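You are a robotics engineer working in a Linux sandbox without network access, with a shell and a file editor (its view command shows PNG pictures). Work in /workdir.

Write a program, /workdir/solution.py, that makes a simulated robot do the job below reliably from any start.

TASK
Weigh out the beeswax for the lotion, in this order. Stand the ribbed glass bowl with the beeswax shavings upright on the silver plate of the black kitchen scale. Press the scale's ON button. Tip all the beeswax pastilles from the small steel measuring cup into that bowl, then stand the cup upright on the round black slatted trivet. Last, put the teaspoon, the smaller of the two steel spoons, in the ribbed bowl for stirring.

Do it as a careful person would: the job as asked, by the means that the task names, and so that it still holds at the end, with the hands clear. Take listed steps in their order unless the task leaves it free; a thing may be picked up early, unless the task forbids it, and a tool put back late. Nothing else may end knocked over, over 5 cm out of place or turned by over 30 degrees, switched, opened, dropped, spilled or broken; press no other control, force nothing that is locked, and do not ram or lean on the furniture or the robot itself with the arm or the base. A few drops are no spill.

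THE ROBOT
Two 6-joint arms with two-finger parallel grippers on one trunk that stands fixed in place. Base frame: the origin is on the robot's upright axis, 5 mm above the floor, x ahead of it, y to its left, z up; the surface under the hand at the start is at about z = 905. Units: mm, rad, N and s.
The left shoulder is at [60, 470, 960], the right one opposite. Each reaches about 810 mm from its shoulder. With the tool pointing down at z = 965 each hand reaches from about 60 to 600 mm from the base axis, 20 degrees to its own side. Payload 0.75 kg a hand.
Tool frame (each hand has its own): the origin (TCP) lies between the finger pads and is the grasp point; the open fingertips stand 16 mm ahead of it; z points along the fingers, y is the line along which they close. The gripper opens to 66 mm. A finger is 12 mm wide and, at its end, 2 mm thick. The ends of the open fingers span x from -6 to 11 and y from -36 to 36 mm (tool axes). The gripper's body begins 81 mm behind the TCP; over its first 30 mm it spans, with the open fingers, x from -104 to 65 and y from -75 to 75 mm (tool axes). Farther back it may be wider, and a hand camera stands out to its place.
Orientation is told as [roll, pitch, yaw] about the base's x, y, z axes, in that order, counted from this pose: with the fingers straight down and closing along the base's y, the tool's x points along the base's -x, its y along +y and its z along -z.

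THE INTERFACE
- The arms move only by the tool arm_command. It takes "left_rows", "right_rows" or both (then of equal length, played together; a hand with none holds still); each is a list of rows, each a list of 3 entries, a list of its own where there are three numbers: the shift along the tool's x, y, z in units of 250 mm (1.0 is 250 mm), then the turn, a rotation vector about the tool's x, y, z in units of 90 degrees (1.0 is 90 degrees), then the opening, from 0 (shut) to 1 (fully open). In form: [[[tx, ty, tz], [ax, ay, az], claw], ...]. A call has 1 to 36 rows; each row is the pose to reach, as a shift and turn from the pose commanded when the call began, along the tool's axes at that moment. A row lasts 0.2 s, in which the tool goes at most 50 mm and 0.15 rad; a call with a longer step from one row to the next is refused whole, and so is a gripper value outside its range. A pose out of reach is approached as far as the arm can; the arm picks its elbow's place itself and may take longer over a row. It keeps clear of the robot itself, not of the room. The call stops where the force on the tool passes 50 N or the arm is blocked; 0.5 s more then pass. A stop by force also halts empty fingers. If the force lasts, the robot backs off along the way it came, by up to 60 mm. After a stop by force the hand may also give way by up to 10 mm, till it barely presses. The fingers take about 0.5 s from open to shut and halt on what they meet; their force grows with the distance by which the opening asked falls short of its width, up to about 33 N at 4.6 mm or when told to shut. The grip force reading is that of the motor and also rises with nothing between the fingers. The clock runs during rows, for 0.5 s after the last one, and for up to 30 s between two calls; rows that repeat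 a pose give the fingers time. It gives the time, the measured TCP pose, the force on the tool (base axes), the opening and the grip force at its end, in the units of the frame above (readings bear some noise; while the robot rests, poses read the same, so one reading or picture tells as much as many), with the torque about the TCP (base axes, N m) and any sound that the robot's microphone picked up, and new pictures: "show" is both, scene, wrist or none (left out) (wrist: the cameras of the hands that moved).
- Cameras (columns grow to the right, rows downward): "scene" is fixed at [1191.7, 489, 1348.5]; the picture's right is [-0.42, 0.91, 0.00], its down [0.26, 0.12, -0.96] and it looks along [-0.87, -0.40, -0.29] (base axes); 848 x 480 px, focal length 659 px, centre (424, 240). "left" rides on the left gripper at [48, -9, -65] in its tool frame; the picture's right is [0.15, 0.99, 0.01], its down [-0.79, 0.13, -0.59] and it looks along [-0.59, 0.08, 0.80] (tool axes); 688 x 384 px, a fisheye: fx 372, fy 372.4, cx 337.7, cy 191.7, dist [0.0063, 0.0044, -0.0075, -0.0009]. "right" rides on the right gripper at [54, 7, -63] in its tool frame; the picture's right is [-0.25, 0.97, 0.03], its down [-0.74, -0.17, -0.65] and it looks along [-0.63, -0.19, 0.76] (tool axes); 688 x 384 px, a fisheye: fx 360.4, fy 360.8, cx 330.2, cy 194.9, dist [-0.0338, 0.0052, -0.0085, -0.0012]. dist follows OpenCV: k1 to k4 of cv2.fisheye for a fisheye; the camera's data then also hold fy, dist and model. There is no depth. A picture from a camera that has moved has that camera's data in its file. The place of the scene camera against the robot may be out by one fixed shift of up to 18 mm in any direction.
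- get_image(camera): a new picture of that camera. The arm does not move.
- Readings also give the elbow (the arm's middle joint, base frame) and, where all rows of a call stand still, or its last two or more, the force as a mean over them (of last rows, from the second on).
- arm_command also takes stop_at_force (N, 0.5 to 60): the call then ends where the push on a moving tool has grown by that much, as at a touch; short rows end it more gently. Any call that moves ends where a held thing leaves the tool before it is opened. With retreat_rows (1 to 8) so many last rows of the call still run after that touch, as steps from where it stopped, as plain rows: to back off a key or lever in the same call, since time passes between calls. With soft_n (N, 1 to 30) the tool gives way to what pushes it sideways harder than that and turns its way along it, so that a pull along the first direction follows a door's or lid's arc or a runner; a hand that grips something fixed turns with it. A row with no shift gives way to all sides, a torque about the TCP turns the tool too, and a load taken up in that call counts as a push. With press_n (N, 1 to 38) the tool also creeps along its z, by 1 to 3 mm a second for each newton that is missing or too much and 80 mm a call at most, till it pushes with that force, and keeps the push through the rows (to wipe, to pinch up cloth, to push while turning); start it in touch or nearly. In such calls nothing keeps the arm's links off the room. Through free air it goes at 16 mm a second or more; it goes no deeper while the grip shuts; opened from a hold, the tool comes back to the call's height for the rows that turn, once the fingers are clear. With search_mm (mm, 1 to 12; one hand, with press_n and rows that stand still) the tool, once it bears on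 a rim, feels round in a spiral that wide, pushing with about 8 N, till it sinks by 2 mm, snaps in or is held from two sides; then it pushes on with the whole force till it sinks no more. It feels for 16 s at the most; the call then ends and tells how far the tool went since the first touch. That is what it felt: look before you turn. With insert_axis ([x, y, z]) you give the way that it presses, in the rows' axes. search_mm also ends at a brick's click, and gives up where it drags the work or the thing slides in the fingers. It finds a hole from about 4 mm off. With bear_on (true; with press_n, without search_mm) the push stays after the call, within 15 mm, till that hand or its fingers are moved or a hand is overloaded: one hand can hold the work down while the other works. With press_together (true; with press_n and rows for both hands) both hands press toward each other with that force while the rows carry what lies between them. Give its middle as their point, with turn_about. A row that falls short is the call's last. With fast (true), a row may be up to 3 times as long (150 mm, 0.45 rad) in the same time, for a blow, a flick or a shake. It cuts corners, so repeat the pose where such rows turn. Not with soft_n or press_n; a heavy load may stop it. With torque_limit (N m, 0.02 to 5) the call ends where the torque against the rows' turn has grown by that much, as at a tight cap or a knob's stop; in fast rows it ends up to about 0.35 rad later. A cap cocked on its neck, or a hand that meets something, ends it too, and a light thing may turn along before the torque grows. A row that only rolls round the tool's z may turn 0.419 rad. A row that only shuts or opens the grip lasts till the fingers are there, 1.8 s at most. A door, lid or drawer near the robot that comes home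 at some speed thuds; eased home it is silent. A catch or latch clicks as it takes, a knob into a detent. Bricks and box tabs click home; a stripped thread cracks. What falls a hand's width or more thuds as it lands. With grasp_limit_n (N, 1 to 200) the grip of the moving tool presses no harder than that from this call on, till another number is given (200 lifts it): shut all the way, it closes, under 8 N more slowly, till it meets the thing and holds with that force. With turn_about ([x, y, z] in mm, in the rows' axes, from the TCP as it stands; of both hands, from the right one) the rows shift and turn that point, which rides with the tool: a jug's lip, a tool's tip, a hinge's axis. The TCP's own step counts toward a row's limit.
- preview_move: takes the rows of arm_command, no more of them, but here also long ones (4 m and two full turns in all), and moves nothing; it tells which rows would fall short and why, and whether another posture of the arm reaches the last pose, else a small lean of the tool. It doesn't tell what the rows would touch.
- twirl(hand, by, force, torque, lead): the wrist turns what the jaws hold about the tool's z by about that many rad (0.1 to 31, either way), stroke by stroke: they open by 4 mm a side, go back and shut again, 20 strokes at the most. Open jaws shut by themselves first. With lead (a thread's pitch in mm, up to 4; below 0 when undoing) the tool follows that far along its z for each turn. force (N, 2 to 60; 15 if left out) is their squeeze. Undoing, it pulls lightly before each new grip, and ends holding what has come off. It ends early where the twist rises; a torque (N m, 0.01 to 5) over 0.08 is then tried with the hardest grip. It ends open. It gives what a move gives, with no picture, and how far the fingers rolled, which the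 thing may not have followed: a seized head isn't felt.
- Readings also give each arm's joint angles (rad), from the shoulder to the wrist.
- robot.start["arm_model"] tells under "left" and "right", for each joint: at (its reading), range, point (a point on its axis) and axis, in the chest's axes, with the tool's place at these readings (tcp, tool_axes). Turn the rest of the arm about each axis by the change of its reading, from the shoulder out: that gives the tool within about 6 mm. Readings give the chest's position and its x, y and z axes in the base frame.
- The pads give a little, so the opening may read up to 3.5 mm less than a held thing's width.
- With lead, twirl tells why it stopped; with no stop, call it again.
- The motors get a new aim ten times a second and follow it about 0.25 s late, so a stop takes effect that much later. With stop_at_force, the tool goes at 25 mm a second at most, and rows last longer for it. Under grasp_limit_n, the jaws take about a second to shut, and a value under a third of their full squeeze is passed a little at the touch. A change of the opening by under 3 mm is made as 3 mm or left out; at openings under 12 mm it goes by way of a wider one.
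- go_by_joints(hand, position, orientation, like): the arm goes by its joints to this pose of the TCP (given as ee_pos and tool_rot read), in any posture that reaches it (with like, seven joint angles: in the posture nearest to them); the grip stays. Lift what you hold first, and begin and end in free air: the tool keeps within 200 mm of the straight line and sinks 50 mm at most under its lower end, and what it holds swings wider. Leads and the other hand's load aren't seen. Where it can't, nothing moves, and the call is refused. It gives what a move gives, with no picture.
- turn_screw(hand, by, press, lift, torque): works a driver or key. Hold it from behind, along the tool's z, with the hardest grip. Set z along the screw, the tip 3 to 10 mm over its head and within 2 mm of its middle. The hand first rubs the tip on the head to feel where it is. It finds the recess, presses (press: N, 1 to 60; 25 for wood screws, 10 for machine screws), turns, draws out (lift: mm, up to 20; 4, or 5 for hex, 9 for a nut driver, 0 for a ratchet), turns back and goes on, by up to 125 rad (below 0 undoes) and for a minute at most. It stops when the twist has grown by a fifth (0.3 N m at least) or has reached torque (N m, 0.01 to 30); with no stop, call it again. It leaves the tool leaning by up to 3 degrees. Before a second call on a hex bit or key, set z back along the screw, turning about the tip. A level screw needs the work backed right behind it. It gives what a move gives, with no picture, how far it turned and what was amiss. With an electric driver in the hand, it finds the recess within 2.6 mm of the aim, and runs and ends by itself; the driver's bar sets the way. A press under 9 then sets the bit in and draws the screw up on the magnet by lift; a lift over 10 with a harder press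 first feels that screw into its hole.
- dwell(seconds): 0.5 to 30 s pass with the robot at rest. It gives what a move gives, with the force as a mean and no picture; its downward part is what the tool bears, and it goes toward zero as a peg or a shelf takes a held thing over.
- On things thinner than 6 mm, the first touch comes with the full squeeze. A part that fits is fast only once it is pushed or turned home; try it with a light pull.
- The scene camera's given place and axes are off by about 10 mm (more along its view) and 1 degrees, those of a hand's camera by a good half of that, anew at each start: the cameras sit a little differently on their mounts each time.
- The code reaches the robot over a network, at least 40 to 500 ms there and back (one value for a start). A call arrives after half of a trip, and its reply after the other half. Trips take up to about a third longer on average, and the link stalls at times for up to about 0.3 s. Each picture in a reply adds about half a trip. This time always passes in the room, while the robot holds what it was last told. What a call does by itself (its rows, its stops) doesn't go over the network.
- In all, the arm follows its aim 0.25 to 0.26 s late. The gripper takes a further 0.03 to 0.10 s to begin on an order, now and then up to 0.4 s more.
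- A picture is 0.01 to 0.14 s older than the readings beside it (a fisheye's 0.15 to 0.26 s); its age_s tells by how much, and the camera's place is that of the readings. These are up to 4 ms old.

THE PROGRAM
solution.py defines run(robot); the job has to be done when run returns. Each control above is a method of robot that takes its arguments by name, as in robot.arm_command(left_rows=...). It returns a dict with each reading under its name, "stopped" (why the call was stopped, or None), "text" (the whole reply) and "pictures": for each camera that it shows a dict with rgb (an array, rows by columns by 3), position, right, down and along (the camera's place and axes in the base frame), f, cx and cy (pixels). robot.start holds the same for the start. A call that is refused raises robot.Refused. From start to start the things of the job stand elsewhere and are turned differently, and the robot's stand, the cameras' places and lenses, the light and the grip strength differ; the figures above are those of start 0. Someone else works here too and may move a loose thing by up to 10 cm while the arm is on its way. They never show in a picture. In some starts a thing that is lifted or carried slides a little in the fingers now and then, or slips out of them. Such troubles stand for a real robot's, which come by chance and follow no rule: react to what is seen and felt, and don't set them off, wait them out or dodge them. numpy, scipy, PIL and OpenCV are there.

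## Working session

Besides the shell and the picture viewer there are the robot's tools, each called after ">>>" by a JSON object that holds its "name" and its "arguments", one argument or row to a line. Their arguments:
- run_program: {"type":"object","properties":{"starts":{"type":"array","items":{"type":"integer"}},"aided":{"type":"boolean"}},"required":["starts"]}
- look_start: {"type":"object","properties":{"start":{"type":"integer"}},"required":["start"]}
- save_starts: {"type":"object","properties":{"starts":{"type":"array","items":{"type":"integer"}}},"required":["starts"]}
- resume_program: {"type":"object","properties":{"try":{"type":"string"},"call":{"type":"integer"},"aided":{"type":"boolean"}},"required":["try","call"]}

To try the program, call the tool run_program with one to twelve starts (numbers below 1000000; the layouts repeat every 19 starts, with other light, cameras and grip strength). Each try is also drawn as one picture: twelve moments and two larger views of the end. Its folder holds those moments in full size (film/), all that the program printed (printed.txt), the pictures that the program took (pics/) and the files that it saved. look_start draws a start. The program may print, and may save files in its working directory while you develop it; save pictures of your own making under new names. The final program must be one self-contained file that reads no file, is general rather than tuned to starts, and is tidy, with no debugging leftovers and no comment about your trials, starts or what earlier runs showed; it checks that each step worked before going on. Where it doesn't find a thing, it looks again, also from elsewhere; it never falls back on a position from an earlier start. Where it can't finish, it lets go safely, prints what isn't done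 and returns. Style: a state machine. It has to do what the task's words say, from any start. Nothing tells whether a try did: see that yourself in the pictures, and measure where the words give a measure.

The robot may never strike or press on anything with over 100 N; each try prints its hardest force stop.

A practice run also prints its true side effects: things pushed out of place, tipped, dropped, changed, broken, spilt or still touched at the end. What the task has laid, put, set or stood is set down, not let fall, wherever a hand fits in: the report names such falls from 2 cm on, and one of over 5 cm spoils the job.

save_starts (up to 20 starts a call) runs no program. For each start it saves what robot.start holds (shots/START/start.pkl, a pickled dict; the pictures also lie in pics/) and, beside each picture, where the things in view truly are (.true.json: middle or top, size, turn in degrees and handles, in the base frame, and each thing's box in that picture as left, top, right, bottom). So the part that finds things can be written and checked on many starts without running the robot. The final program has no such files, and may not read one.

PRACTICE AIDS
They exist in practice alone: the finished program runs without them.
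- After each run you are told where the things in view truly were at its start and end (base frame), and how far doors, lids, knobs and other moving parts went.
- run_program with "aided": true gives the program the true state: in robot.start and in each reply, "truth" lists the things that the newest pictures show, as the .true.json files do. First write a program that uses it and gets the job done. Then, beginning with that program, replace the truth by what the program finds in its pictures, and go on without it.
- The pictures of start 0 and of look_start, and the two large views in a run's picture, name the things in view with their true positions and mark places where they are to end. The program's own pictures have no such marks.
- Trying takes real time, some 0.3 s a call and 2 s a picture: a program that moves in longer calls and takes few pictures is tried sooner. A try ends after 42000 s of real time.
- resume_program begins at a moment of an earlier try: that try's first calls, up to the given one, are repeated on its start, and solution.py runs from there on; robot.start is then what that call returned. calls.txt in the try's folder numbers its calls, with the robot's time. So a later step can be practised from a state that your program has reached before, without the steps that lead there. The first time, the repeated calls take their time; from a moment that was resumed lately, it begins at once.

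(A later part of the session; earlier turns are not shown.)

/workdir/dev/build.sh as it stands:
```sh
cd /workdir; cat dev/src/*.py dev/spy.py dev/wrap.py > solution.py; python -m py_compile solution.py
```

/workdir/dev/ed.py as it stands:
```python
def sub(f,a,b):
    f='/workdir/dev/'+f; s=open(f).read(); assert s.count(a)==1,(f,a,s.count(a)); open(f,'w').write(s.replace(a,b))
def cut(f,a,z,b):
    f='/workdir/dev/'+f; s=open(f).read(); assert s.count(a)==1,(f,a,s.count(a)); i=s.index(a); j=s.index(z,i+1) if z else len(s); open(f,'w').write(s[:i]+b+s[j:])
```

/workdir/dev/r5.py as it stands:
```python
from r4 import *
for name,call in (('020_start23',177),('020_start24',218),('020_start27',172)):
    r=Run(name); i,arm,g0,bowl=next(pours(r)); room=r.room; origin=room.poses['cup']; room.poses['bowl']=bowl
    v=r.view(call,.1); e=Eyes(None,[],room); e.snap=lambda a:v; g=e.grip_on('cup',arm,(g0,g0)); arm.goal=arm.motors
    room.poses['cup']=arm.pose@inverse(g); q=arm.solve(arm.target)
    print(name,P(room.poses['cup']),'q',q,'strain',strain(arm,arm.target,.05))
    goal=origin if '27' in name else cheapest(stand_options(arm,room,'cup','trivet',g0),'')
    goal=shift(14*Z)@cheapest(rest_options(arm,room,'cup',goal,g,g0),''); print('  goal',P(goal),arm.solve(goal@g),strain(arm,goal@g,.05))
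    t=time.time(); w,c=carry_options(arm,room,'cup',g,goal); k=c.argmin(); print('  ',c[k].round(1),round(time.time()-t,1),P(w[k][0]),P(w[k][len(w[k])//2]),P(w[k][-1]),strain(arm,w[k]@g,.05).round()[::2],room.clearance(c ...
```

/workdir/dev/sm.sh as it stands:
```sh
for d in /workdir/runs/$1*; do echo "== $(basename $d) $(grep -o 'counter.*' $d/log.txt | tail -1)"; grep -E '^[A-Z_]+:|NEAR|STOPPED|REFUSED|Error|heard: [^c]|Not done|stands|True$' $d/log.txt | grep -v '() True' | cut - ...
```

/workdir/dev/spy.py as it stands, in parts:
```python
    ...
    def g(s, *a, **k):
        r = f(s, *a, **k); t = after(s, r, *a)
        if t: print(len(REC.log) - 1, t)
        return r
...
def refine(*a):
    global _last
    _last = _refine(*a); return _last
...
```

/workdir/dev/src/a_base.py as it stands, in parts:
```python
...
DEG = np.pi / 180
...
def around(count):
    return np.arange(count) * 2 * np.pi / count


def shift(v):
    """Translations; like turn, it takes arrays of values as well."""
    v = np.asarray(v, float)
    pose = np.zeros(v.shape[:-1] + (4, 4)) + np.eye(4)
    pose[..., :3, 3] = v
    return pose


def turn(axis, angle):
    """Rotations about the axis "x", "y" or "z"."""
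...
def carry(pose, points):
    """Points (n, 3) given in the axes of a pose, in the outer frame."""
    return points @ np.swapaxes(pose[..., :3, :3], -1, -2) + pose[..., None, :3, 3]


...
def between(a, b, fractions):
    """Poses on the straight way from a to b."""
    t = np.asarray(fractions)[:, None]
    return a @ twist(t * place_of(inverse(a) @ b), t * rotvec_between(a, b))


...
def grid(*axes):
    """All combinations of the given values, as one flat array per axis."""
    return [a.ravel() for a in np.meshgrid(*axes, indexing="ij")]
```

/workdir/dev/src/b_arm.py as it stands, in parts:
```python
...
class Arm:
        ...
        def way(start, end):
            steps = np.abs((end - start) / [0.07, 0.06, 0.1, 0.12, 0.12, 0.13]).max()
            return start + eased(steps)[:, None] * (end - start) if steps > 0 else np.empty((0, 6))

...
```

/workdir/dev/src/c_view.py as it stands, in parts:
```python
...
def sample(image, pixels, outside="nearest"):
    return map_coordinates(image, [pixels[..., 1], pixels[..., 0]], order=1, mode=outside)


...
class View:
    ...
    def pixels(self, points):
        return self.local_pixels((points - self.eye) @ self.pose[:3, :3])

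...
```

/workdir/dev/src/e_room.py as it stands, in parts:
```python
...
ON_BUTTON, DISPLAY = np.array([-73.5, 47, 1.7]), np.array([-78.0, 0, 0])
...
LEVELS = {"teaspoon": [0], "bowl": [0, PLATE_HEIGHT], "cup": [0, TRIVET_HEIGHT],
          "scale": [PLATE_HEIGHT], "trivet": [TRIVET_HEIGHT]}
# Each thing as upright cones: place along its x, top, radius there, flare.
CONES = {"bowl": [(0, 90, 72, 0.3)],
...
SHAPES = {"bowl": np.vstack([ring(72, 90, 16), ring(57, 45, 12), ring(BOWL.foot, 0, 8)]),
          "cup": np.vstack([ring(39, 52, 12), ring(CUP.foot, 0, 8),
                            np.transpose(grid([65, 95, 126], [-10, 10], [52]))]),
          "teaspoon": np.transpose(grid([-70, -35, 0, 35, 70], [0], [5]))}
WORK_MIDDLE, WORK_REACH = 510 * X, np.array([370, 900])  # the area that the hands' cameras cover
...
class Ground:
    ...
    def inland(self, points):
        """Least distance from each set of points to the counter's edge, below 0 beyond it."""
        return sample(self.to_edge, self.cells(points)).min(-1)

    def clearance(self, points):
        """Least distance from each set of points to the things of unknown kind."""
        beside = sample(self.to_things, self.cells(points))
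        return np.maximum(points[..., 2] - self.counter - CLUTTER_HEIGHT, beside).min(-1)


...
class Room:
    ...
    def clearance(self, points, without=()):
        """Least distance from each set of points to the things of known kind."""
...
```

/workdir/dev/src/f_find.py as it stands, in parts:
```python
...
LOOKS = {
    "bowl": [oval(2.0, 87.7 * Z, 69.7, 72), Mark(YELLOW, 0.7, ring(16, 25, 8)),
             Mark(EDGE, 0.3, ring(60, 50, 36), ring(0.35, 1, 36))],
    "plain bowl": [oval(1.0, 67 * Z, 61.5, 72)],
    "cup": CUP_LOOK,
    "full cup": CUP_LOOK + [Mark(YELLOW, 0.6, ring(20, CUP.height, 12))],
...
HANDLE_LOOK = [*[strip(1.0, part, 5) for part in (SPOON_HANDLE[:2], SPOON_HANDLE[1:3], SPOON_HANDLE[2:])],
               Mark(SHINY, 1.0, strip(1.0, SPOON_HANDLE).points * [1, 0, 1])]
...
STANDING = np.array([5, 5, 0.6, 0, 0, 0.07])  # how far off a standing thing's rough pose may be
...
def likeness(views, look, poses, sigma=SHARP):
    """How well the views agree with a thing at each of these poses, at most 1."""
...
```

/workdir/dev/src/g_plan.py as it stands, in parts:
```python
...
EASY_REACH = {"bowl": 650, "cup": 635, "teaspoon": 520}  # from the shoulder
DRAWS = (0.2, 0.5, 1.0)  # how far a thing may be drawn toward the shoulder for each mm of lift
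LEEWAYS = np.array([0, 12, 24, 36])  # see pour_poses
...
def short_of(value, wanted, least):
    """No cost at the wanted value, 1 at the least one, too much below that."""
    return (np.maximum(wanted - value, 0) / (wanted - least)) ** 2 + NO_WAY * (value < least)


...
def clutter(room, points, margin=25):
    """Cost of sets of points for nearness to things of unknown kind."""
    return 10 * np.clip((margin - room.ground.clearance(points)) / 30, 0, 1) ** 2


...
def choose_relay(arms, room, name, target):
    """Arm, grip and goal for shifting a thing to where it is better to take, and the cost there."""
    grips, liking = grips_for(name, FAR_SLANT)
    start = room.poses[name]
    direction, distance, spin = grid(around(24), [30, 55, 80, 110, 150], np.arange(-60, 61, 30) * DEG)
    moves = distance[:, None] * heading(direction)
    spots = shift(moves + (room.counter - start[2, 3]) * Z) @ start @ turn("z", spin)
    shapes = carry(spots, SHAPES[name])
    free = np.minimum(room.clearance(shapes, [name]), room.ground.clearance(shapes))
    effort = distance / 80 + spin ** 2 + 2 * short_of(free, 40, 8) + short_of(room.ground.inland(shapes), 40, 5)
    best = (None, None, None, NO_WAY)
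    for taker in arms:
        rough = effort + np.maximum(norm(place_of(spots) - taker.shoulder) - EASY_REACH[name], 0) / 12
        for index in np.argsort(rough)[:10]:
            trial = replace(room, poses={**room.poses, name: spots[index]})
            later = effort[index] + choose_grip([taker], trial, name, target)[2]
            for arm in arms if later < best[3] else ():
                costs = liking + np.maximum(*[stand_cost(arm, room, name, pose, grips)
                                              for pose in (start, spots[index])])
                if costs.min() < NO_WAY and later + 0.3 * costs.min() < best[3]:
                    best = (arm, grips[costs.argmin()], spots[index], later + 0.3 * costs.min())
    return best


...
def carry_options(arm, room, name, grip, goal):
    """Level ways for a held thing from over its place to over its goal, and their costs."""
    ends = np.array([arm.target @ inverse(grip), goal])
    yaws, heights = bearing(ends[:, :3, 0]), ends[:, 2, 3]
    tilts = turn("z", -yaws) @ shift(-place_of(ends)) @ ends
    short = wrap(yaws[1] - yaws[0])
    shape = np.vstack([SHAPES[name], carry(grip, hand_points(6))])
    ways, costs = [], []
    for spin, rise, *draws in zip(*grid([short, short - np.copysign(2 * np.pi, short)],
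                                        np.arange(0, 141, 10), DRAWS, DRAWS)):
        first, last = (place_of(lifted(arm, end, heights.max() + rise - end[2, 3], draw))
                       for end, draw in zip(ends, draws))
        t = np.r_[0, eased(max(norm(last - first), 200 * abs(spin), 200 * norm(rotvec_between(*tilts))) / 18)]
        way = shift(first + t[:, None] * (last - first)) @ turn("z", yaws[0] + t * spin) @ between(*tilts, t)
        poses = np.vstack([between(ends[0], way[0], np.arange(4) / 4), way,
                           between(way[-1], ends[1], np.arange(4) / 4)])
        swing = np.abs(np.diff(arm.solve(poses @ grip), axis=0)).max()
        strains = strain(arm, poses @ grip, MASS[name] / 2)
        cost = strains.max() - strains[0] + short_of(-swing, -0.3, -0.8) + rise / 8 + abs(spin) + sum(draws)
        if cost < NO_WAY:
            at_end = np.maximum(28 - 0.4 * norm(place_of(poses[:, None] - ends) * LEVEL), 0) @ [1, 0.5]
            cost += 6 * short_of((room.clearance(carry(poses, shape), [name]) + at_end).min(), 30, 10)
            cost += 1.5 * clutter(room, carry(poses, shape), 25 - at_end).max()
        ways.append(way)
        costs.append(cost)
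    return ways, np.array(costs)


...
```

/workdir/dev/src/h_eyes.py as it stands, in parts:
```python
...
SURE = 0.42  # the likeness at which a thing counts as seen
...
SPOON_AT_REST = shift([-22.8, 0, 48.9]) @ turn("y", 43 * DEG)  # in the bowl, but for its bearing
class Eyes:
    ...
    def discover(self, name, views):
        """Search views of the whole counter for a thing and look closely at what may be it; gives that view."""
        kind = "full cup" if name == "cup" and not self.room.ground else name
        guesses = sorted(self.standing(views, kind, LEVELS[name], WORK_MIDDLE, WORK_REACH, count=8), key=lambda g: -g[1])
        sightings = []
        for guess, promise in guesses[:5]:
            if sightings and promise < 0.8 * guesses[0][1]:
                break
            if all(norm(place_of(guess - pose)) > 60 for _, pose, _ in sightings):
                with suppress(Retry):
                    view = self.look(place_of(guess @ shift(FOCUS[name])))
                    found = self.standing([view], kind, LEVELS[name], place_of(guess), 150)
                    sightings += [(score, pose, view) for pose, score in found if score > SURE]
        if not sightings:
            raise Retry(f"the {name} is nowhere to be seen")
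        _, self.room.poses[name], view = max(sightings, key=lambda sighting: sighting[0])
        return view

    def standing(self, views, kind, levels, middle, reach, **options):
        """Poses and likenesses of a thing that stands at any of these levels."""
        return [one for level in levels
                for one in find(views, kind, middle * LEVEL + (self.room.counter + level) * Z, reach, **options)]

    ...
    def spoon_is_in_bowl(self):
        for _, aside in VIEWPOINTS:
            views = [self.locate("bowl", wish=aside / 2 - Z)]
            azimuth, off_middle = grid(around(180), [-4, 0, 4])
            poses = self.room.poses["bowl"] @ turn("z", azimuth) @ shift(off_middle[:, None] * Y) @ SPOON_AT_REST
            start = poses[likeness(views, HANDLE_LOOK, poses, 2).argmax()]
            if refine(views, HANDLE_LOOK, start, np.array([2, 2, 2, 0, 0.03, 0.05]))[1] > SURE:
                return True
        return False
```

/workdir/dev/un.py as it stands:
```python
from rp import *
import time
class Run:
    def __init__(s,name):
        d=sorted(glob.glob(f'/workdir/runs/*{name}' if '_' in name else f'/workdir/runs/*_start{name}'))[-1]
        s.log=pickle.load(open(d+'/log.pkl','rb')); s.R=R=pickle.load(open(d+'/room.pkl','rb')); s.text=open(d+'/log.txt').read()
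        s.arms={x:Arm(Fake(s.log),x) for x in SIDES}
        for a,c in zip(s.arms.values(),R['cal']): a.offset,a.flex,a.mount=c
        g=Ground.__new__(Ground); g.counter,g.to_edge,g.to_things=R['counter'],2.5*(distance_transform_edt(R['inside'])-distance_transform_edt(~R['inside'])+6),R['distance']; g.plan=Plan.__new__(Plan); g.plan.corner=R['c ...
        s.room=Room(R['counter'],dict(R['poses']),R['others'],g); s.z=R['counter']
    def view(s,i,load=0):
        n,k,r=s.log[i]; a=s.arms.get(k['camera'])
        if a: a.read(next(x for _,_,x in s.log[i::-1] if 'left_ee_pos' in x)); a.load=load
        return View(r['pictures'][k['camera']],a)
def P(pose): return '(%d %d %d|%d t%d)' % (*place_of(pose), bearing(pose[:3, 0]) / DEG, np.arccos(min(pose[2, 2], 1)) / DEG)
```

```bash
cd /workdir/dev && python3 - <<'E'
from ed import *
sub('src/g_plan.py','DRAWS = (0.2, 0.5, 1.0)','DRAWS = (0, 0.2, 0.5, 1.0)')
sub('src/g_plan.py','''        poses = np.vstack([between(ends[0], way[0], np.arange(4) / 4), way,
                           between(way[-1], ends[1], np.arange(4) / 4)])
''','''        legs = np.array([between(end, top, np.arange(6) / 6) for end, top in zip(ends, way[[0, -1]])])
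        poses = np.vstack([legs[0], way, legs[1, :0:-1]])
''')
sub('src/g_plan.py','''            cost += 1.5 * clutter(room, carry(poses, shape), 25 - at_end).max()
''','''            cost += 1.5 * clutter(room, carry(poses, shape), 25 - at_end).max()
            beside = room.clearance(carry(legs, shape), [name, *FLAT_THINGS])
            cost += 10 * short_of(beside.min(1) + np.maximum(22 - beside[:, 0], 0), 22, 0).sum()
''')
sub('src/g_plan.py','''    effort = distance / 80 + spin ** 2 + 2 * short_of(free, 40, 8) + short_of(room.ground.inland(shapes), 40, 5)
''','''    inland = room.ground.inland(shapes[:, SHAPES[name][:, 2] < 10])
    effort = distance / 80 + spin ** 2 + 2 * short_of(free, 40, 8) + 2 * short_of(inland, 70, 30)
''')
sub('src/e_room.py','''# Each thing as upright cones''','''FLAT_THINGS = ("scale", "trivet", "teaspoon")
# Each thing as upright cones''')
sub('src/h_eyes.py','''        kind = "full cup" if name == "cup" and not self.room.ground else name
        guesses = sorted(self.standing(views, kind, LEVELS[name], WORK_MIDDLE, WORK_REACH, count=8), key=lambda g: -g[1])
''','''        first_time = not self.room.ground
        kind = "full cup" if name == "cup" and first_time else name
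        guesses = self.standing(views, kind, LEVELS[name], WORK_MIDDLE, WORK_REACH, count=8)
        guesses.sort(key=lambda guess: -guess[1])
''')
sub('src/h_eyes.py','''for pose, score in found if score > SURE]''','''for pose, score in found if score > SURE - 0.06 * first_time]''')
sub('src/h_eyes.py','''np.array([2, 2, 2, 0, 0.03, 0.05]))[1] > SURE:''','''np.array([2, 2, 2, 0, 0.03, 0.05]))[1] > 0.35:''')
E
cat rp.py | head -20; sh build.sh; python3 r5.py
```

```text
import pickle,glob,sys,time as _time
import numpy as np
np.set_printoptions(precision=2, suppress=True, linewidth=220)
from mont import mont
for _f in sorted(glob.glob('/workdir/dev/src/*.py')): exec(compile(open(_f).read(),_f,'exec'))
def load(name):
    log=pickle.load(open(glob.glob(f'/workdir/runs/{name}/log.pkl')[0],'rb')); T={}
    for _,_,r in log[::-1]:
        for t in r.get('truth') or []: T[t['name']+('_top' if 'top' in t else '')]=t
    return log,T
class Fake:
    def __init__(s,log): s.start=log[0][2]
def bgr(rgb,gain=None):
    g=gain or 200/np.percentile(rgb,90)
    return np.clip(rgb[...,::-1]*g,0,255).astype(np.uint8).copy()
def views_of(log):
    arms={s:Arm(Fake(log),s) for s in SIDES}; V=[]
    for i,(n,k,r) in enumerate(log):
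        if 'left_ee_pos' in r: [a.read(r) for a in arms.values()]
        for s,p in r.get('pictures',{}).items():
020_start23 (360 423 1055|57 t10) q [ 0.07  0.27  1.31 -0.59  2.15  2.09] strain 1001.2655232538797
  goal (431 160 951|83 t0) [-0.45  0.46  1.27 -0.63  1.33  1.44] 0.061917815885317896
   1.7 0.3 (360 423 1055|57 t10) (396 292 1055|70 t5) (431 160 1055|83 t0) [1001.    1.    0.    0.    0.    0.    0.    0.    0.    0.] [21. 22. 23. 24. 24. 25. 26. 54. 79. 80.]
020_start24 (450 -207 1040|-12 t14) q [ 0.32  0.31  1.18  0.57  1.76 -1.93] strain 0.11126384776848038
  goal (410 80 950|-66 t13) [ 1.01  0.67  0.88  0.15  1.07 -0.4 ] 0.6019298846083586
   4.5 0.3 (450 -207 1050|-12 t14) (414 -76 1050|-41 t14) (383 38 1050|-66 t13) [0. 0. 0. 0. 0. 0. 0. 0. 0.] [23. 23. 23. 23. 23. 23. 37. 54. 54.]
020_start27 (439 -166 1035|46 t0) q [ 0.44  0.28  1.25  0.52  1.28 -0.94] strain 0.02636949215717317
  goal (638 -123 915|6 t0) [ 0.45  0.89  0.62  0.17  1.03 -0.2 ] 2.874700223533387
   3.9 0.3 (439 -166 1035|46 t0) (521 -160 1035|24 t0) (587 -154 1035|6 t0) [0. 0. 0. 0. 0. 1.] [26. 26. 26. 25. 25. 26.]
```

>>> {"name": "run_program", "arguments": {
  "starts": [23,33,38,39,40,41,43]
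}}

```text
start 23: the program ran to its end; ended at 582 s after 255 calls; force stops 0; side effects: none; picture: runs/022_start23/film.png
truly, at the start (base frame, mm): ribbed glass bowl middle [523.0, -1.0, 965.0], turned -86.0 degrees; scale plate top [401.0, 370.0, 939.0], turned -70.0 degrees; scale power button middle [315.0, 389.0, 939.0], slid to -0.0 (shut 0.0, open 2.0); measuring cup middle [670.0, 235.0, 946.0], turned -172.0 degrees; trivet top [433.0, 161.0, 938.0], turned 150.0 degrees; teaspoon middle [375.0, 21.0, 927.0], turned -159.0 degrees; kitchen scale middle [380.0, 363.0, 930.0], turned -70.0 degrees; spoon middle [435.0, -487.0, 929.0], turned 101.0 degrees; scale tare button middle [348.0, 301.0, 939.0], slid to -0.0 (shut 0.0, open 2.0); pot holder middle [401.0, 601.0, 926.0], turned -72.0 degrees; timer dial middle [550.0, -523.0, 968.0], turned to 0.0 degrees (shut 0.0, open 355.0); hot plate dial middle [587.0, 493.0, 987.0], turned to 0.0 degrees (shut 0.0, open 165.0); kitchen timer middle [550.0, -523.0, 937.0], turned -101.0 degrees; lavender bottle cap middle [444.0, -182.0, 981.0], turned -93.0 degrees; tea tree bottle cap middle [487.0, -203.0, 981.0], turned -83.0 degrees; lavender oil bottle middle [444.0, -182.0, 952.0], turned -93.0 degrees
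truly, at the end (base frame, mm): ribbed glass bowl middle [401.0, 367.0, 984.0], turned -82.0 degrees; scale plate top [401.0, 370.0, 939.0], turned -70.0 degrees; scale power button middle [315.0, 389.0, 939.0], slid to -0.0 (shut 0.0, open 2.0); measuring cup middle [396.0, 148.0, 964.0], turned -160.0 degrees; trivet top [433.0, 161.0, 938.0], turned 150.0 degrees; teaspoon middle [394.0, 384.0, 992.0], turned -69.0 degrees; kitchen scale middle [380.0, 363.0, 930.0], turned -70.0 degrees; spoon middle [435.0, -487.0, 929.0], turned 101.0 degrees; pot holder middle [401.0, 601.0, 926.0], turned -72.0 degrees; timer dial middle [550.0, -523.0, 968.0], turned to 0.0 degrees (shut 0.0, open 355.0); hot plate dial middle [587.0, 493.0, 987.0], turned to 0.0 degrees (shut 0.0, open 165.0); kitchen timer middle [550.0, -523.0, 937.0], turned -101.0 degrees; lavender bottle cap middle [444.0, -182.0, 981.0], turned -93.0 degrees; tea tree bottle cap middle [487.0, -203.0, 981.0], turned -83.0 degrees; lavender oil bottle middle [444.0, -182.0, 952.0], turned -93.0 degrees; tea tree oil bottle middle [487.0, -203.0, 952.0], turned -83.0 degrees
truly, parts that move: scale power button slides from 0 (shut) to 2 (open) mm: -0 at the start, -0 to 1.3 on the way, -0 at the end; scale tare button slides from 0 (shut) to 2 (open) mm: -0 at the start, -0 to -0 on the way, -0 at the end; timer dial turns from 0 (shut) to 355 (open) degrees: 0 at the start, 0 to 0 on the way, 0 at the end; hot plate dial turns from 0 (shut) to 165 (open) degrees: 0 at the start, 0 to 0 on the way, 0 at the end
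The job is done.
cpu 102

start 33: the program ran to its end; ended at 595 s after 304 calls; force stops 0; side effects: none; picture: runs/022_start33/film.png
truly, at the start (base frame, mm): ribbed glass bowl middle [512.0, -173.0, 965.0], turned -94.0 degrees; scale plate top [469.0, 24.0, 939.0], turned -84.0 degrees; scale power button middle [391.0, 63.0, 939.0], slid to -0.0 (shut 0.0, open 2.0); measuring cup middle [639.0, 78.0, 946.0], turned 179.0 degrees; trivet top [434.0, 243.0, 938.0], turned 78.0 degrees; teaspoon middle [367.0, -134.0, 927.0], turned 10.0 degrees; tea tree bottle cap middle [413.0, -392.0, 980.0], turned -145.0 degrees; lavender bottle cap middle [409.0, -340.0, 980.0], turned -102.0 degrees; tea tree oil bottle middle [413.0, -392.0, 951.0], turned -145.0 degrees; lavender oil bottle middle [409.0, -340.0, 951.0], turned -102.0 degrees; spoon middle [351.0, -640.0, 928.0], turned 65.0 degrees; pot holder middle [473.0, 513.0, 926.0], turned -76.0 degrees; coconut oil bowl middle [399.0, -247.0, 954.0], turned -94.0 degrees; timer dial middle [460.0, -693.0, 967.0], turned to 0.0 degrees (shut 0.0, open 355.0); coconut oil lump middle [421.0, -258.0, 932.0]; coconut oil lump middle [390.0, -234.0, 932.0]
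truly, at the end (base frame, mm): ribbed glass bowl middle [470.0, 26.0, 984.0], turned -58.0 degrees; scale plate top [469.0, 24.0, 939.0], turned -84.0 degrees; scale power button middle [391.0, 63.0, 939.0], slid to -0.0 (shut 0.0, open 2.0); measuring cup middle [419.0, 276.0, 964.0], turned 114.0 degrees; trivet top [434.0, 243.0, 938.0], turned 78.0 degrees; teaspoon middle [486.0, 32.0, 998.0], turned -142.0 degrees; tea tree bottle cap middle [413.0, -392.0, 980.0], turned -145.0 degrees; lavender bottle cap middle [409.0, -340.0, 980.0], turned -102.0 degrees; tea tree oil bottle middle [413.0, -392.0, 951.0], turned -145.0 degrees; lavender oil bottle middle [409.0, -340.0, 951.0], turned -102.0 degrees; spoon middle [351.0, -640.0, 928.0], turned 65.0 degrees; pot holder middle [473.0, 513.0, 926.0], turned -76.0 degrees; coconut oil bowl middle [399.0, -247.0, 954.0], turned -94.0 degrees; coconut oil lump middle [409.0, -273.0, 931.0]; coconut oil lump middle [421.0, -258.0, 932.0]; timer dial middle [460.0, -693.0, 967.0], turned to 0.0 degrees (shut 0.0, open 355.0)
truly, parts that move: scale power button slides from 0 (shut) to 2 (open) mm: -0 at the start, -0 to 1.5 on the way, -0 at the end; timer dial turns from 0 (shut) to 355 (open) degrees: 0 at the start, 0 to 0 on the way, 0 at the end; hot plate dial turns from 0 (shut) to 165 (open) degrees: 0 at the start, 0 to 0 on the way, 0 at the end; scale tare button slides from 0 (shut) to 2 (open) mm: -0 at the start, -0 to -0 on the way, -0 at the end; top island chest drawer slides from 0 (shut) to 475 (open) mm: 0 at the start, 0 to 0 on the way, 0 at the end
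The job is done.
cpu 113

start 38: the program ran to its end; ended at 581 s after 307 calls; force stops 0; side effects: none; picture: runs/022_start38/film.png
truly, at the start (base frame, mm): ribbed glass bowl middle [513.0, -118.0, 950.0], turned -86.0 degrees; scale plate top [456.0, 38.0, 924.0], turned -101.0 degrees; scale power button middle [393.0, 98.0, 924.0], slid to -0.0 (shut 0.0, open 2.0); measuring cup middle [672.0, 136.0, 931.0], turned 80.0 degrees; trivet top [379.0, 246.0, 923.0], turned 101.0 degrees; teaspoon middle [367.0, -95.0, 912.0], turned 10.0 degrees; pot holder middle [382.0, 483.0, 911.0], turned -111.0 degrees; spoon middle [423.0, -598.0, 914.0], turned 110.0 degrees; tea tree bottle cap middle [463.0, -327.0, 965.0], turned -95.0 degrees; lavender bottle cap middle [462.0, -286.0, 965.0], turned -67.0 degrees; trivet middle [379.0, 246.0, 914.0], turned 101.0 degrees; lavender oil bottle middle [462.0, -286.0, 936.0], turned -67.0 degrees; hot plate dial middle [577.0, 376.0, 972.0], turned to 0.0 degrees (shut 0.0, open 165.0); timer dial middle [540.0, -640.0, 952.0], turned to 0.0 degrees (shut 0.0, open 355.0); coconut oil bowl middle [412.0, -209.0, 939.0], turned -86.0 degrees; coconut oil lump middle [436.0, -217.0, 917.0]
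truly, at the end (base frame, mm): ribbed glass bowl middle [456.0, 44.0, 969.0], turned -53.0 degrees; scale plate top [456.0, 38.0, 924.0], turned -101.0 degrees; scale power button middle [393.0, 98.0, 924.0], slid to -0.0 (shut 0.0, open 2.0); measuring cup middle [353.0, 277.0, 949.0], turned 115.0 degrees; trivet top [379.0, 246.0, 923.0], turned 101.0 degrees; teaspoon middle [466.0, 60.0, 977.0], turned -119.0 degrees; pot holder middle [382.0, 483.0, 911.0], turned -111.0 degrees; tea tree bottle cap middle [463.0, -327.0, 965.0], turned -95.0 degrees; spoon middle [423.0, -598.0, 914.0], turned 110.0 degrees; lavender bottle cap middle [462.0, -286.0, 965.0], turned -67.0 degrees; tea tree oil bottle middle [463.0, -327.0, 936.0], turned -95.0 degrees; lavender oil bottle middle [462.0, -286.0, 936.0], turned -67.0 degrees; trivet middle [379.0, 246.0, 914.0], turned 101.0 degrees; hot plate dial middle [577.0, 376.0, 972.0], turned to 0.0 degrees (shut 0.0, open 165.0); timer dial middle [540.0, -640.0, 952.0], turned to 0.0 degrees (shut 0.0, open 355.0); coconut oil bowl middle [412.0, -209.0, 939.0], turned -86.0 degrees
truly, parts that move: scale power button slides from 0 (shut) to 2 (open) mm: -0 at the start, -0 to 1.1 on the way, -0 at the end; hot plate dial turns from 0 (shut) to 165 (open) degrees: 0 at the start, 0 to 0 on the way, 0 at the end; timer dial turns from 0 (shut) to 355 (open) degrees: 0 at the start, 0 to 0 on the way, 0 at the end; scale tare button slides from 0 (shut) to 2 (open) mm: -0 at the start, -0 to -0 on the way, -0 at the end; top island chest drawer slides from 0 (shut) to 475 (open) mm: 0 at the start, 0 to 0 on the way, 0 at the end
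The job is done.
cpu 109

start 39: the program ran to its end; ended at 638 s after 299 calls; force stops 0; side effects: none; picture: runs/022_start39/film.png
truly, at the start (base frame, mm): ribbed glass bowl middle [503.0, -168.0, 961.0], turned -87.0 degrees; scale plate top [449.0, 4.0, 936.0], turned -96.0 degrees; scale power button middle [381.0, 58.0, 935.0], slid to -0.0 (shut 0.0, open 2.0); measuring cup middle [615.0, 91.0, 942.0], turned -174.0 degrees; trivet top [359.0, 238.0, 934.0], turned 6.0 degrees; teaspoon middle [340.0, -131.0, 923.0], turned -168.0 degrees; tea tree bottle cap middle [432.0, -398.0, 977.0], turned -112.0 degrees; pot holder middle [378.0, 514.0, 922.0], turned -89.0 degrees; tea tree oil bottle middle [432.0, -398.0, 948.0], turned -112.0 degrees; lavender bottle cap middle [448.0, -334.0, 977.0], turned -68.0 degrees; spoon middle [406.0, -652.0, 925.0], turned 57.0 degrees; coconut oil bowl middle [400.0, -256.0, 950.0], turned -87.0 degrees; coconut oil lump middle [413.0, -281.0, 928.0]; trivet middle [359.0, 238.0, 925.0], turned 6.0 degrees; coconut oil lump middle [423.0, -265.0, 929.0]; coconut oil lump middle [389.0, -244.0, 929.0]
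truly, at the end (base frame, mm): ribbed glass bowl middle [452.0, 6.0, 980.0], turned -51.0 degrees; scale plate top [449.0, 4.0, 936.0], turned -96.0 degrees; scale power button middle [381.0, 58.0, 935.0], slid to -0.0 (shut 0.0, open 2.0); measuring cup middle [340.0, 271.0, 960.0], turned 116.0 degrees; trivet top [359.0, 238.0, 934.0], turned 6.0 degrees; teaspoon middle [458.0, 24.0, 990.0], turned -106.0 degrees; tea tree bottle cap middle [432.0, -398.0, 977.0], turned -112.0 degrees; pot holder middle [378.0, 514.0, 922.0], turned -89.0 degrees; tea tree oil bottle middle [432.0, -398.0, 948.0], turned -112.0 degrees; lavender bottle cap middle [448.0, -334.0, 977.0], turned -68.0 degrees; lavender oil bottle middle [448.0, -334.0, 948.0], turned -68.0 degrees; spoon middle [406.0, -652.0, 925.0], turned 57.0 degrees; coconut oil bowl middle [400.0, -256.0, 950.0], turned -87.0 degrees; coconut oil lump middle [413.0, -281.0, 928.0]; coconut oil lump middle [423.0, -265.0, 929.0]; trivet middle [359.0, 238.0, 925.0], turned 6.0 degrees
truly, parts that move: scale power button slides from 0 (shut) to 2 (open) mm: -0 at the start, -0 to 1.5 on the way, -0 at the end; hot plate dial turns from 0 (shut) to 165 (open) degrees: 0 at the start, 0 to 0 on the way, 0 at the end; scale tare button slides from 0 (shut) to 2 (open) mm: -0 at the start, -0 to -0 on the way, -0 at the end; timer dial turns from 0 (shut) to 355 (open) degrees: 0 at the start, 0 to 0 on the way, 0 at the end; top island chest drawer slides from 0 (shut) to 475 (open) mm: 0 at the start, 0 to 0 on the way, 0 at the end
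The job is done.
cpu 109

start 40: the program ran to its end; ended at 722 s after 338 calls; force stops 0; side effects: none; picture: runs/022_start40/film.png
truly, at the start (base frame, mm): ribbed glass bowl middle [491.0, -103.0, 965.0], turned -92.0 degrees; scale plate top [432.0, 312.0, 940.0], turned -104.0 degrees; scale power button middle [372.0, 376.0, 939.0], slid to -0.0 (shut 0.0, open 2.0); measuring cup middle [687.0, 162.0, 946.0], turned 86.0 degrees; trivet top [422.0, 71.0, 938.0], turned -178.0 degrees; teaspoon middle [352.0, -67.0, 927.0], turned 10.0 degrees; spoon middle [353.0, -577.0, 929.0], turned 61.0 degrees; tea tree bottle cap middle [417.0, -321.0, 981.0], turned -104.0 degrees; pot holder middle [434.0, 552.0, 926.0], turned -97.0 degrees; tea tree oil bottle middle [417.0, -321.0, 952.0], turned -104.0 degrees; scale tare button middle [349.0, 285.0, 939.0], slid to -0.0 (shut 0.0, open 2.0); timer dial middle [463.0, -624.0, 968.0], turned to 0.0 degrees (shut 0.0, open 355.0); kitchen scale middle [411.0, 317.0, 930.0], turned -104.0 degrees; lavender bottle cap middle [423.0, -264.0, 981.0], turned -73.0 degrees; kitchen timer middle [463.0, -624.0, 937.0], turned -107.0 degrees; lavender oil bottle middle [423.0, -264.0, 952.0], turned -73.0 degrees
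truly, at the end (base frame, mm): ribbed glass bowl middle [431.0, 308.0, 984.0], turned -93.0 degrees; scale plate top [432.0, 312.0, 940.0], turned -104.0 degrees; scale power button middle [372.0, 376.0, 939.0], slid to -0.0 (shut 0.0, open 2.0); measuring cup middle [461.0, 80.0, 964.0], turned 16.0 degrees; trivet top [422.0, 71.0, 938.0], turned -178.0 degrees; teaspoon middle [415.0, 318.0, 994.0], turned -10.0 degrees; tea tree bottle cap middle [417.0, -321.0, 981.0], turned -104.0 degrees; spoon middle [353.0, -577.0, 929.0], turned 61.0 degrees; tea tree oil bottle middle [417.0, -321.0, 952.0], turned -104.0 degrees; pot holder middle [434.0, 552.0, 926.0], turned -97.0 degrees; lavender bottle cap middle [423.0, -264.0, 981.0], turned -73.0 degrees; scale tare button middle [349.0, 285.0, 939.0], slid to -0.0 (shut 0.0, open 2.0); timer dial middle [463.0, -624.0, 968.0], turned to 0.0 degrees (shut 0.0, open 355.0); kitchen scale middle [411.0, 317.0, 930.0], turned -104.0 degrees; lavender oil bottle middle [423.0, -264.0, 952.0], turned -73.0 degrees; kitchen timer middle [463.0, -624.0, 937.0], turned -107.0 degrees
truly, parts that move: scale power button slides from 0 (shut) to 2 (open) mm: -0 at the start, -0 to 0.6 on the way, -0 at the end; scale tare button slides from 0 (shut) to 2 (open) mm: -0 at the start, -0 to -0 on the way, -0 at the end; timer dial turns from 0 (shut) to 355 (open) degrees: 0 at the start, 0 to 0 on the way, 0 at the end; hot plate dial turns from 0 (shut) to 165 (open) degrees: 0 at the start, 0 to 0 on the way, 0 at the end; left beater turns from 0 (shut) to 360 (open) degrees: 0 at the start, 0 to 0 on the way, 0 at the end; right beater turns from 0 (shut) to 360 (open) degrees: -0 at the start, -0 to -0 on the way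, -0 at the end; top island chest drawer slides from 0 (shut) to 475 (open) mm: 0 at the start, 0 to 0 on the way, 0 at the end; second island chest drawer slides from 0 (shut) to 475 (open) mm: 0 at the start, 0 to 0 on the way, 0 at the end
The job is done.
cpu 124

start 41: the program ran to its end; ended at 596 s after 291 calls; force stops 0; side effects: none; picture: runs/022_start41/film.png
truly, at the start (base frame, mm): ribbed glass bowl middle [456.0, -53.0, 947.0], turned -89.0 degrees; scale plate top [366.0, 319.0, 921.0], turned -103.0 degrees; scale power button middle [304.0, 381.0, 921.0], slid to -0.0 (shut 0.0, open 2.0); measuring cup middle [630.0, 30.0, 928.0], turned -103.0 degrees; trivet top [369.0, 106.0, 920.0], turned 8.0 degrees; teaspoon middle [308.0, -29.0, 909.0], turned 16.0 degrees; spoon middle [345.0, -544.0, 910.0], turned 38.0 degrees; tea tree bottle cap middle [353.0, -273.0, 962.0], turned -134.0 degrees; timer dial middle [457.0, -576.0, 949.0], turned to 0.0 degrees (shut 0.0, open 355.0); kitchen scale middle [344.0, 324.0, 911.0], turned -103.0 degrees; scale tare button middle [283.0, 290.0, 921.0], slid to -0.0 (shut 0.0, open 2.0); kitchen timer middle [457.0, -576.0, 919.0], turned -104.0 degrees; pot holder middle [347.0, 644.0, 908.0], turned -89.0 degrees; tea tree oil bottle middle [353.0, -273.0, 933.0], turned -134.0 degrees; hot plate dial middle [544.0, 437.0, 969.0], turned to 0.0 degrees (shut 0.0, open 165.0); lotion jar lid middle [551.0, -479.0, 949.0], turned -111.0 degrees
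truly, at the end (base frame, mm): ribbed glass bowl middle [362.0, 314.0, 966.0], turned -90.0 degrees; measuring cup middle [329.0, 121.0, 946.0], turned 152.0 degrees; trivet top [369.0, 106.0, 920.0], turned 8.0 degrees; teaspoon middle [339.0, 313.0, 976.0], turned -2.0 degrees; spoon middle [345.0, -544.0, 910.0], turned 38.0 degrees; tea tree bottle cap middle [353.0, -273.0, 962.0], turned -134.0 degrees; timer dial middle [457.0, -576.0, 949.0], turned to 0.0 degrees (shut 0.0, open 355.0); kitchen scale middle [344.0, 324.0, 911.0], turned -103.0 degrees; hot plate dial middle [544.0, 437.0, 969.0], turned to 0.0 degrees (shut 0.0, open 165.0); kitchen timer middle [457.0, -576.0, 919.0], turned -104.0 degrees; tea tree oil bottle middle [353.0, -273.0, 933.0], turned -134.0 degrees; pot holder middle [347.0, 644.0, 908.0], turned -89.0 degrees; lotion jar lid middle [551.0, -479.0, 949.0], turned -111.0 degrees; lavender bottle cap middle [397.0, -218.0, 962.0], turned -70.0 degrees; lotion jar middle [551.0, -479.0, 927.0], turned -111.0 degrees; lavender oil bottle middle [397.0, -218.0, 933.0], turned -70.0 degrees
truly, parts that move: scale power button slides from 0 (shut) to 2 (open) mm: -0 at the start, -0 to 1.1 on the way, -0 at the end; timer dial turns from 0 (shut) to 355 (open) degrees: 0 at the start, 0 to 0 on the way, 0 at the end; scale tare button slides from 0 (shut) to 2 (open) mm: -0 at the start, -0 to -0 on the way, -0 at the end; hot plate dial turns from 0 (shut) to 165 (open) degrees: 0 at the start, 0 to 0 on the way, 0 at the end; left beater turns from 0 (shut) to 360 (open) degrees: 0 at the start, 0 to 0 on the way, 0 at the end; top island chest drawer slides from 0 (shut) to 475 (open) mm: 0 at the start, 0 to 0 on the way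, 0 at the end
The job is done.
cpu 127

start 43: the program ran to its end; ended at 620 s after 304 calls; force stops 0; side effects: none; picture: runs/022_start43/film.png
truly, at the start (base frame, mm): ribbed glass bowl middle [527.0, -332.0, 955.0], turned -89.0 degrees; scale plate top [479.0, -152.0, 930.0], turned -90.0 degrees; scale power button middle [405.0, -105.0, 930.0], slid to -0.0 (shut 0.0, open 2.0); measuring cup middle [699.0, -247.0, 936.0], turned -121.0 degrees; trivet top [411.0, 83.0, 928.0], turned 154.0 degrees; teaspoon middle [383.0, -311.0, 917.0], turned 14.0 degrees; tea tree bottle cap middle [447.0, -542.0, 971.0], turned -61.0 degrees; lavender bottle cap middle [465.0, -496.0, 971.0], turned -71.0 degrees; coconut oil bowl middle [421.0, -416.0, 945.0], turned -89.0 degrees; coconut oil lump middle [405.0, -436.0, 921.0]; coconut oil lump middle [410.0, -404.0, 923.0]; coconut oil lump middle [433.0, -442.0, 922.0]; tea tree oil bottle middle [447.0, -542.0, 942.0], turned -61.0 degrees; lavender oil bottle middle [465.0, -496.0, 942.0], turned -71.0 degrees; coconut oil lump middle [443.0, -426.0, 923.0]; pot holder middle [440.0, 366.0, 916.0], turned -87.0 degrees
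truly, at the end (base frame, mm): ribbed glass bowl middle [483.0, -145.0, 975.0], turned -84.0 degrees; scale plate top [479.0, -152.0, 930.0], turned -90.0 degrees; scale power button middle [405.0, -105.0, 930.0], slid to -0.0 (shut 0.0, open 2.0); measuring cup middle [402.0, 40.0, 954.0], turned -96.0 degrees; trivet top [411.0, 83.0, 928.0], turned 154.0 degrees; teaspoon middle [488.0, -130.0, 987.0], turned -110.0 degrees; tea tree bottle cap middle [447.0, -542.0, 971.0], turned -61.0 degrees; lavender bottle cap middle [465.0, -496.0, 971.0], turned -71.0 degrees; coconut oil bowl middle [421.0, -416.0, 945.0], turned -89.0 degrees; coconut oil lump middle [405.0, -436.0, 921.0]; coconut oil lump middle [410.0, -404.0, 923.0]; coconut oil lump middle [433.0, -442.0, 922.0]; tea tree oil bottle middle [447.0, -542.0, 942.0], turned -61.0 degrees; lavender oil bottle middle [465.0, -496.0, 942.0], turned -71.0 degrees; coconut oil lump middle [443.0, -426.0, 923.0]; pot holder middle [440.0, 366.0, 916.0], turned -87.0 degrees
truly, parts that move: scale power button slides from 0 (shut) to 2 (open) mm: -0 at the start, -0 to 1.5 on the way, -0 at the end; hot plate dial turns from 0 (shut) to 165 (open) degrees: 0 at the start, 0 to 0 on the way, 0 at the end; timer dial turns from 0 (shut) to 355 (open) degrees: 0 at the start, 0 to 0 on the way, 0 at the end; scale tare button slides from 0 (shut) to 2 (open) mm: -0 at the start, -0 to -0 on the way, -0 at the end; top island chest drawer slides from 0 (shut) to 475 (open) mm: 0 at the start, 0 to 0 on the way, 0 at the end
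The job is done.
cpu 113
```

```bash
cd /workdir && sh dev/sm.sh 022
```

```text
== 022_start23 counter 918.6 misfit 0.29 cross 2/36
bowl left/37 c0.2 k104;u 0.55 [0 0 0];[5 -3 0];cup left/40 c2.0 k67;u 0.60 [-3 2 1];pourway tip -119 lee 24 (was 12) c2.8;[2 2 -0];teaspoon left/6 c0.5 k145;u 0.57 [2 1 0];spoon score 0.68;[4 -1 0];[2 2 -0];
== 022_start33 counter 916.5 misfit 0.54 cross 6/36
bowl right/33 c0.1 k81;u 0.39 [1 -0 -0];[4 3 1];cup left/55 c1.7 k25;u 0.50 [-1 2 1];cup left/35 c0.2 k27;u 0.55 [-1 2 2];pourway tip -149 lee 36 (was 36) c4.6;[2 -7 -0];teaspoon right/10 c0.4 k117;u 0.47 [0 -0 0];spoon score 0.70;[6 3 1];[1 -4 0];
== 022_start38 counter 907.0 misfit 0.37 cross 5/49
167   NEAR bring_over/convey/follow hand-bowl 14 (17,29)
bowl right/33 c0.1 k93;u 0.56 [-0 -3 1];[3 7 1];cup left/50 c1.5 k62;u 0.56 [-1 3 -0];cup left/35 c0.2 k47;u 0.59 [-0 2 -0];pourway tip 144 lee 16 (was 12) c1.0;[-10 -6 0];teaspoon right/12 c0.8 k87;u 0.57 [1 1 -2];spoon score 0.64;[3 5 1];[-11 -8 0];
== 022_start39 counter 913.7 misfit 0.31 cross 4/35
bowl right/24 c0.0 k92;u 0.64 [-1 -0 1];[4 -2 1];cup left/50 c0.8 k27;u 0.51 [2 -1 0];cup left/35 c0.2 k31;u 0.53 [-0 2 -1];pourway tip -147 lee 32 (was 36) c4.0;[-1 -4 -0];teaspoon right/10 c0.2 k82;u 0.41 [-2 -1 1];spoon score 0.69;[5 3 1];[1 -6 0];
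== 022_start40 counter 921.9 misfit 0.36 cross 5/38
bowl right/20 c0.0 k93;u 0.65 [-1 -1 2];bowl left/47 c0.9 k134;u 0.39 [-3 0 1];[2 -4 1];cup left/50 c2.2 k74;u 0.55 [-1 -2 -1];cup left/35 c0.2 k74;u 0.54 [-0 -1 -1];pourway tip 82 lee 20 (was 24) c2.2;[-1 -4 -0];teaspoon left/23 c1.6 k90;u 0.60 [2 -0 -1];spoon score 0.37;[2 -3 0];[-1 -3 -0];
== 022_start41 counter 900.8 misfit 0.26 cross 7/56
bowl left/33 c0.1 k145;u 0.58 [2 -0 -1];[1 -5 1];cup left/45 c1.1 k74;u 0.56 [-2 2 1];cup left/35 c0.2 k97;u 0.54 [-3 1 2];pourway tip -98 lee 24 (was 24) c1.8;[-3 -6 -0];teaspoon left/6 c0.3 k89;u 0.60 [-1 -0 -2];spoon score 0.37;[-0 -4 0];[-2 -5 -0];
== 022_start43 counter 909.7 misfit 0.28 cross 15/58
bowl right/15 c0.0 k121;u 0.68 [-1 0 1];[6 3 1];cup right/50 c0.9 k103;u 0.56 [-3 1 2];cup right/35 c0.2 k41;u 0.44 [1 0 0];pourway tip -117 lee 28 (was 24) c2.9;[-6 -1 0];teaspoon right/0 c0.3 k145;u 0.76 [0 -1 1];spoon score 0.70;[8 8 0];[-4 -1 0];
```

View /workdir/runs/022_start40/film.png

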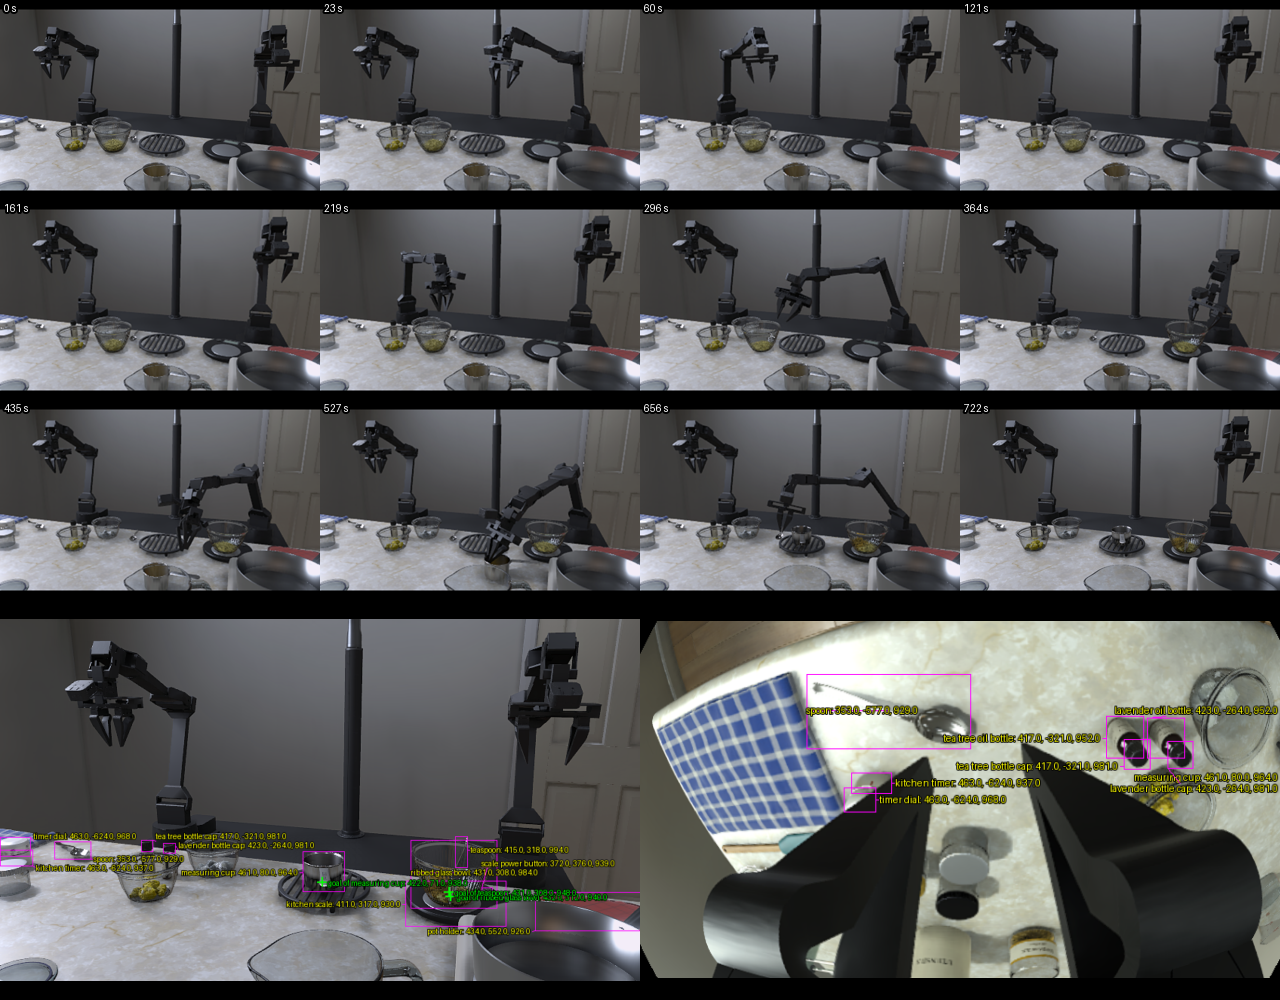

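```bash
cd /workdir/dev && cat > r7.py <<'E'
from un import *
import re
for d in sorted(glob.glob('/workdir/runs/02[12]*/room.pkl'))[int(sys.argv[1])::2]:
    r=Run(d.split('/')[-2]); out=d.split('/')[-2]; inb=False; on=False; A={False:[],True:[]}; S=[]
    for line in r.text.splitlines():
        if 'LAY_TEASPOON -> CHECK' in line: inb=True
        m=re.match(r'(\d+)   see (bowl|scale) [lr]1 ([\d.]+)\((-?\d+) (-?\d+) (-?\d+)\|(-?\d+)',line)
        if m and int(m[1])>r.R['calls'] and r.log[int(m[1])][0]=='get_image':
            v=[r.view(int(m[1]))]; pose=shift([int(m[i])+.5 for i in (4,5,6)])@turn('z',int(m[7])*DEG)
            if m[2]=='bowl':
                azimuth, off_middle = grid(around(180), [-4, 0, 4])
                poses = pose @ turn("z", azimuth) @ shift(off_middle[:, None] * Y) @ SPOON_AT_REST
                start = poses[likeness(v, HANDLE_LOOK, poses, 2).argmax()]
                A[inb].append('%s:%.2f'%(m[1],refine(v, HANDLE_LOOK, start, np.array([2, 2, 2, 0, 0.03, 0.05]))[1]))
            else:
                pose=refine(v,LOOKS['scale'],pose,STANDING)[0]
                points = DISPLAY + np.transpose(grid(np.arange(-4, 5), np.arange(-18, 18, 0.5), [0]))
                profile = sample(v[0].gray, v[0].pixels(carry(pose, points))).reshape(9, -1).mean(0)
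                S.append('%.2f'%(gaussian_filter1d(profile, 10) - profile).max())
    print(out,'absent',*[a.split(':')[1] for a in A[False]],'| in',*A[True],'| display',*S)
E
python3 r7.py 0 > /tmp/a0 & python3 r7.py 1; wait; cat /tmp/a0
```

```text
021_start24 absent 0.08 0.14 0.15 0.07 0.14 | in 300:0.57 303:0.62 | display 0.01 0.02 0.01 0.01 0.78 0.42 0.68
021_start28 absent 0.08 0.17 0.13 0.07 0.19 | in 294:0.55 297:0.57 | display 0.00 0.32 0.01 0.02 0.55 0.68 0.70
021_start31 absent 0.13 0.16 0.10 0.18 0.17 | in 256:0.69 259:0.63 | display 0.00 0.04 0.01 0.01 0.68 0.18 0.68
022_start23 absent 0.15 0.12 0.10 0.15 0.16 | in 245:0.68 248:0.59 | display 0.01 0.02 0.02 0.04 0.66 0.47 0.60
022_start38 absent 0.11 0.21 0.15 0.14 0.09 | in 296:0.64 299:0.73 | display 0.01 0.04 0.02 0.01 0.61 0.62 0.80
022_start40 absent 0.18 0.15 0.14 0.14 0.15 0.19 0.21 | in 328:0.37 331:0.37 | display 0.01 0.02 0.01 0.02 0.79 0.59 0.76
022_start43 absent 0.12 0.14 0.09 0.08 0.11 | in 293:0.70 296:0.67 | display 0.00 0.01 0.00 0.01 0.48 0.52 0.65
021_start23 absent 0.14 0.16 0.06 0.16 0.14 | in | display 0.01 0.01 0.02 0.04 0.72
021_start27 absent 0.07 0.15 0.12 0.18 0.12 | in 300:0.64 303:0.69 | display 0.00 0.01 0.01 0.01 0.73 0.55 0.70
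021_start30 absent 0.11 0.17 0.10 0.18 0.07 | in 248:0.61 251:0.55 | display 0.01 0.01 0.00 0.01 0.81 0.66 0.76
021_start32 absent 0.14 0.14 0.08 0.07 0.21 | in 255:0.71 258:0.71 | display 0.00 0.03 0.01 0.01 0.61 0.27 0.67
022_start33 absent 0.08 0.14 0.12 0.10 0.20 | in 293:0.70 296:0.58 | display 0.01 0.01 0.01 0.03 0.62 0.61 0.65
022_start39 absent 0.07 0.14 0.11 0.12 0.08 | in 288:0.69 291:0.62 | display 0.01 0.01 0.01 0.02 0.83 0.63 0.79
022_start41 absent 0.13 0.17 0.11 0.12 0.14 | in 281:0.37 284:0.61 | display 0.02 0.02 0.01 0.01 0.67 0.39 0.67
```

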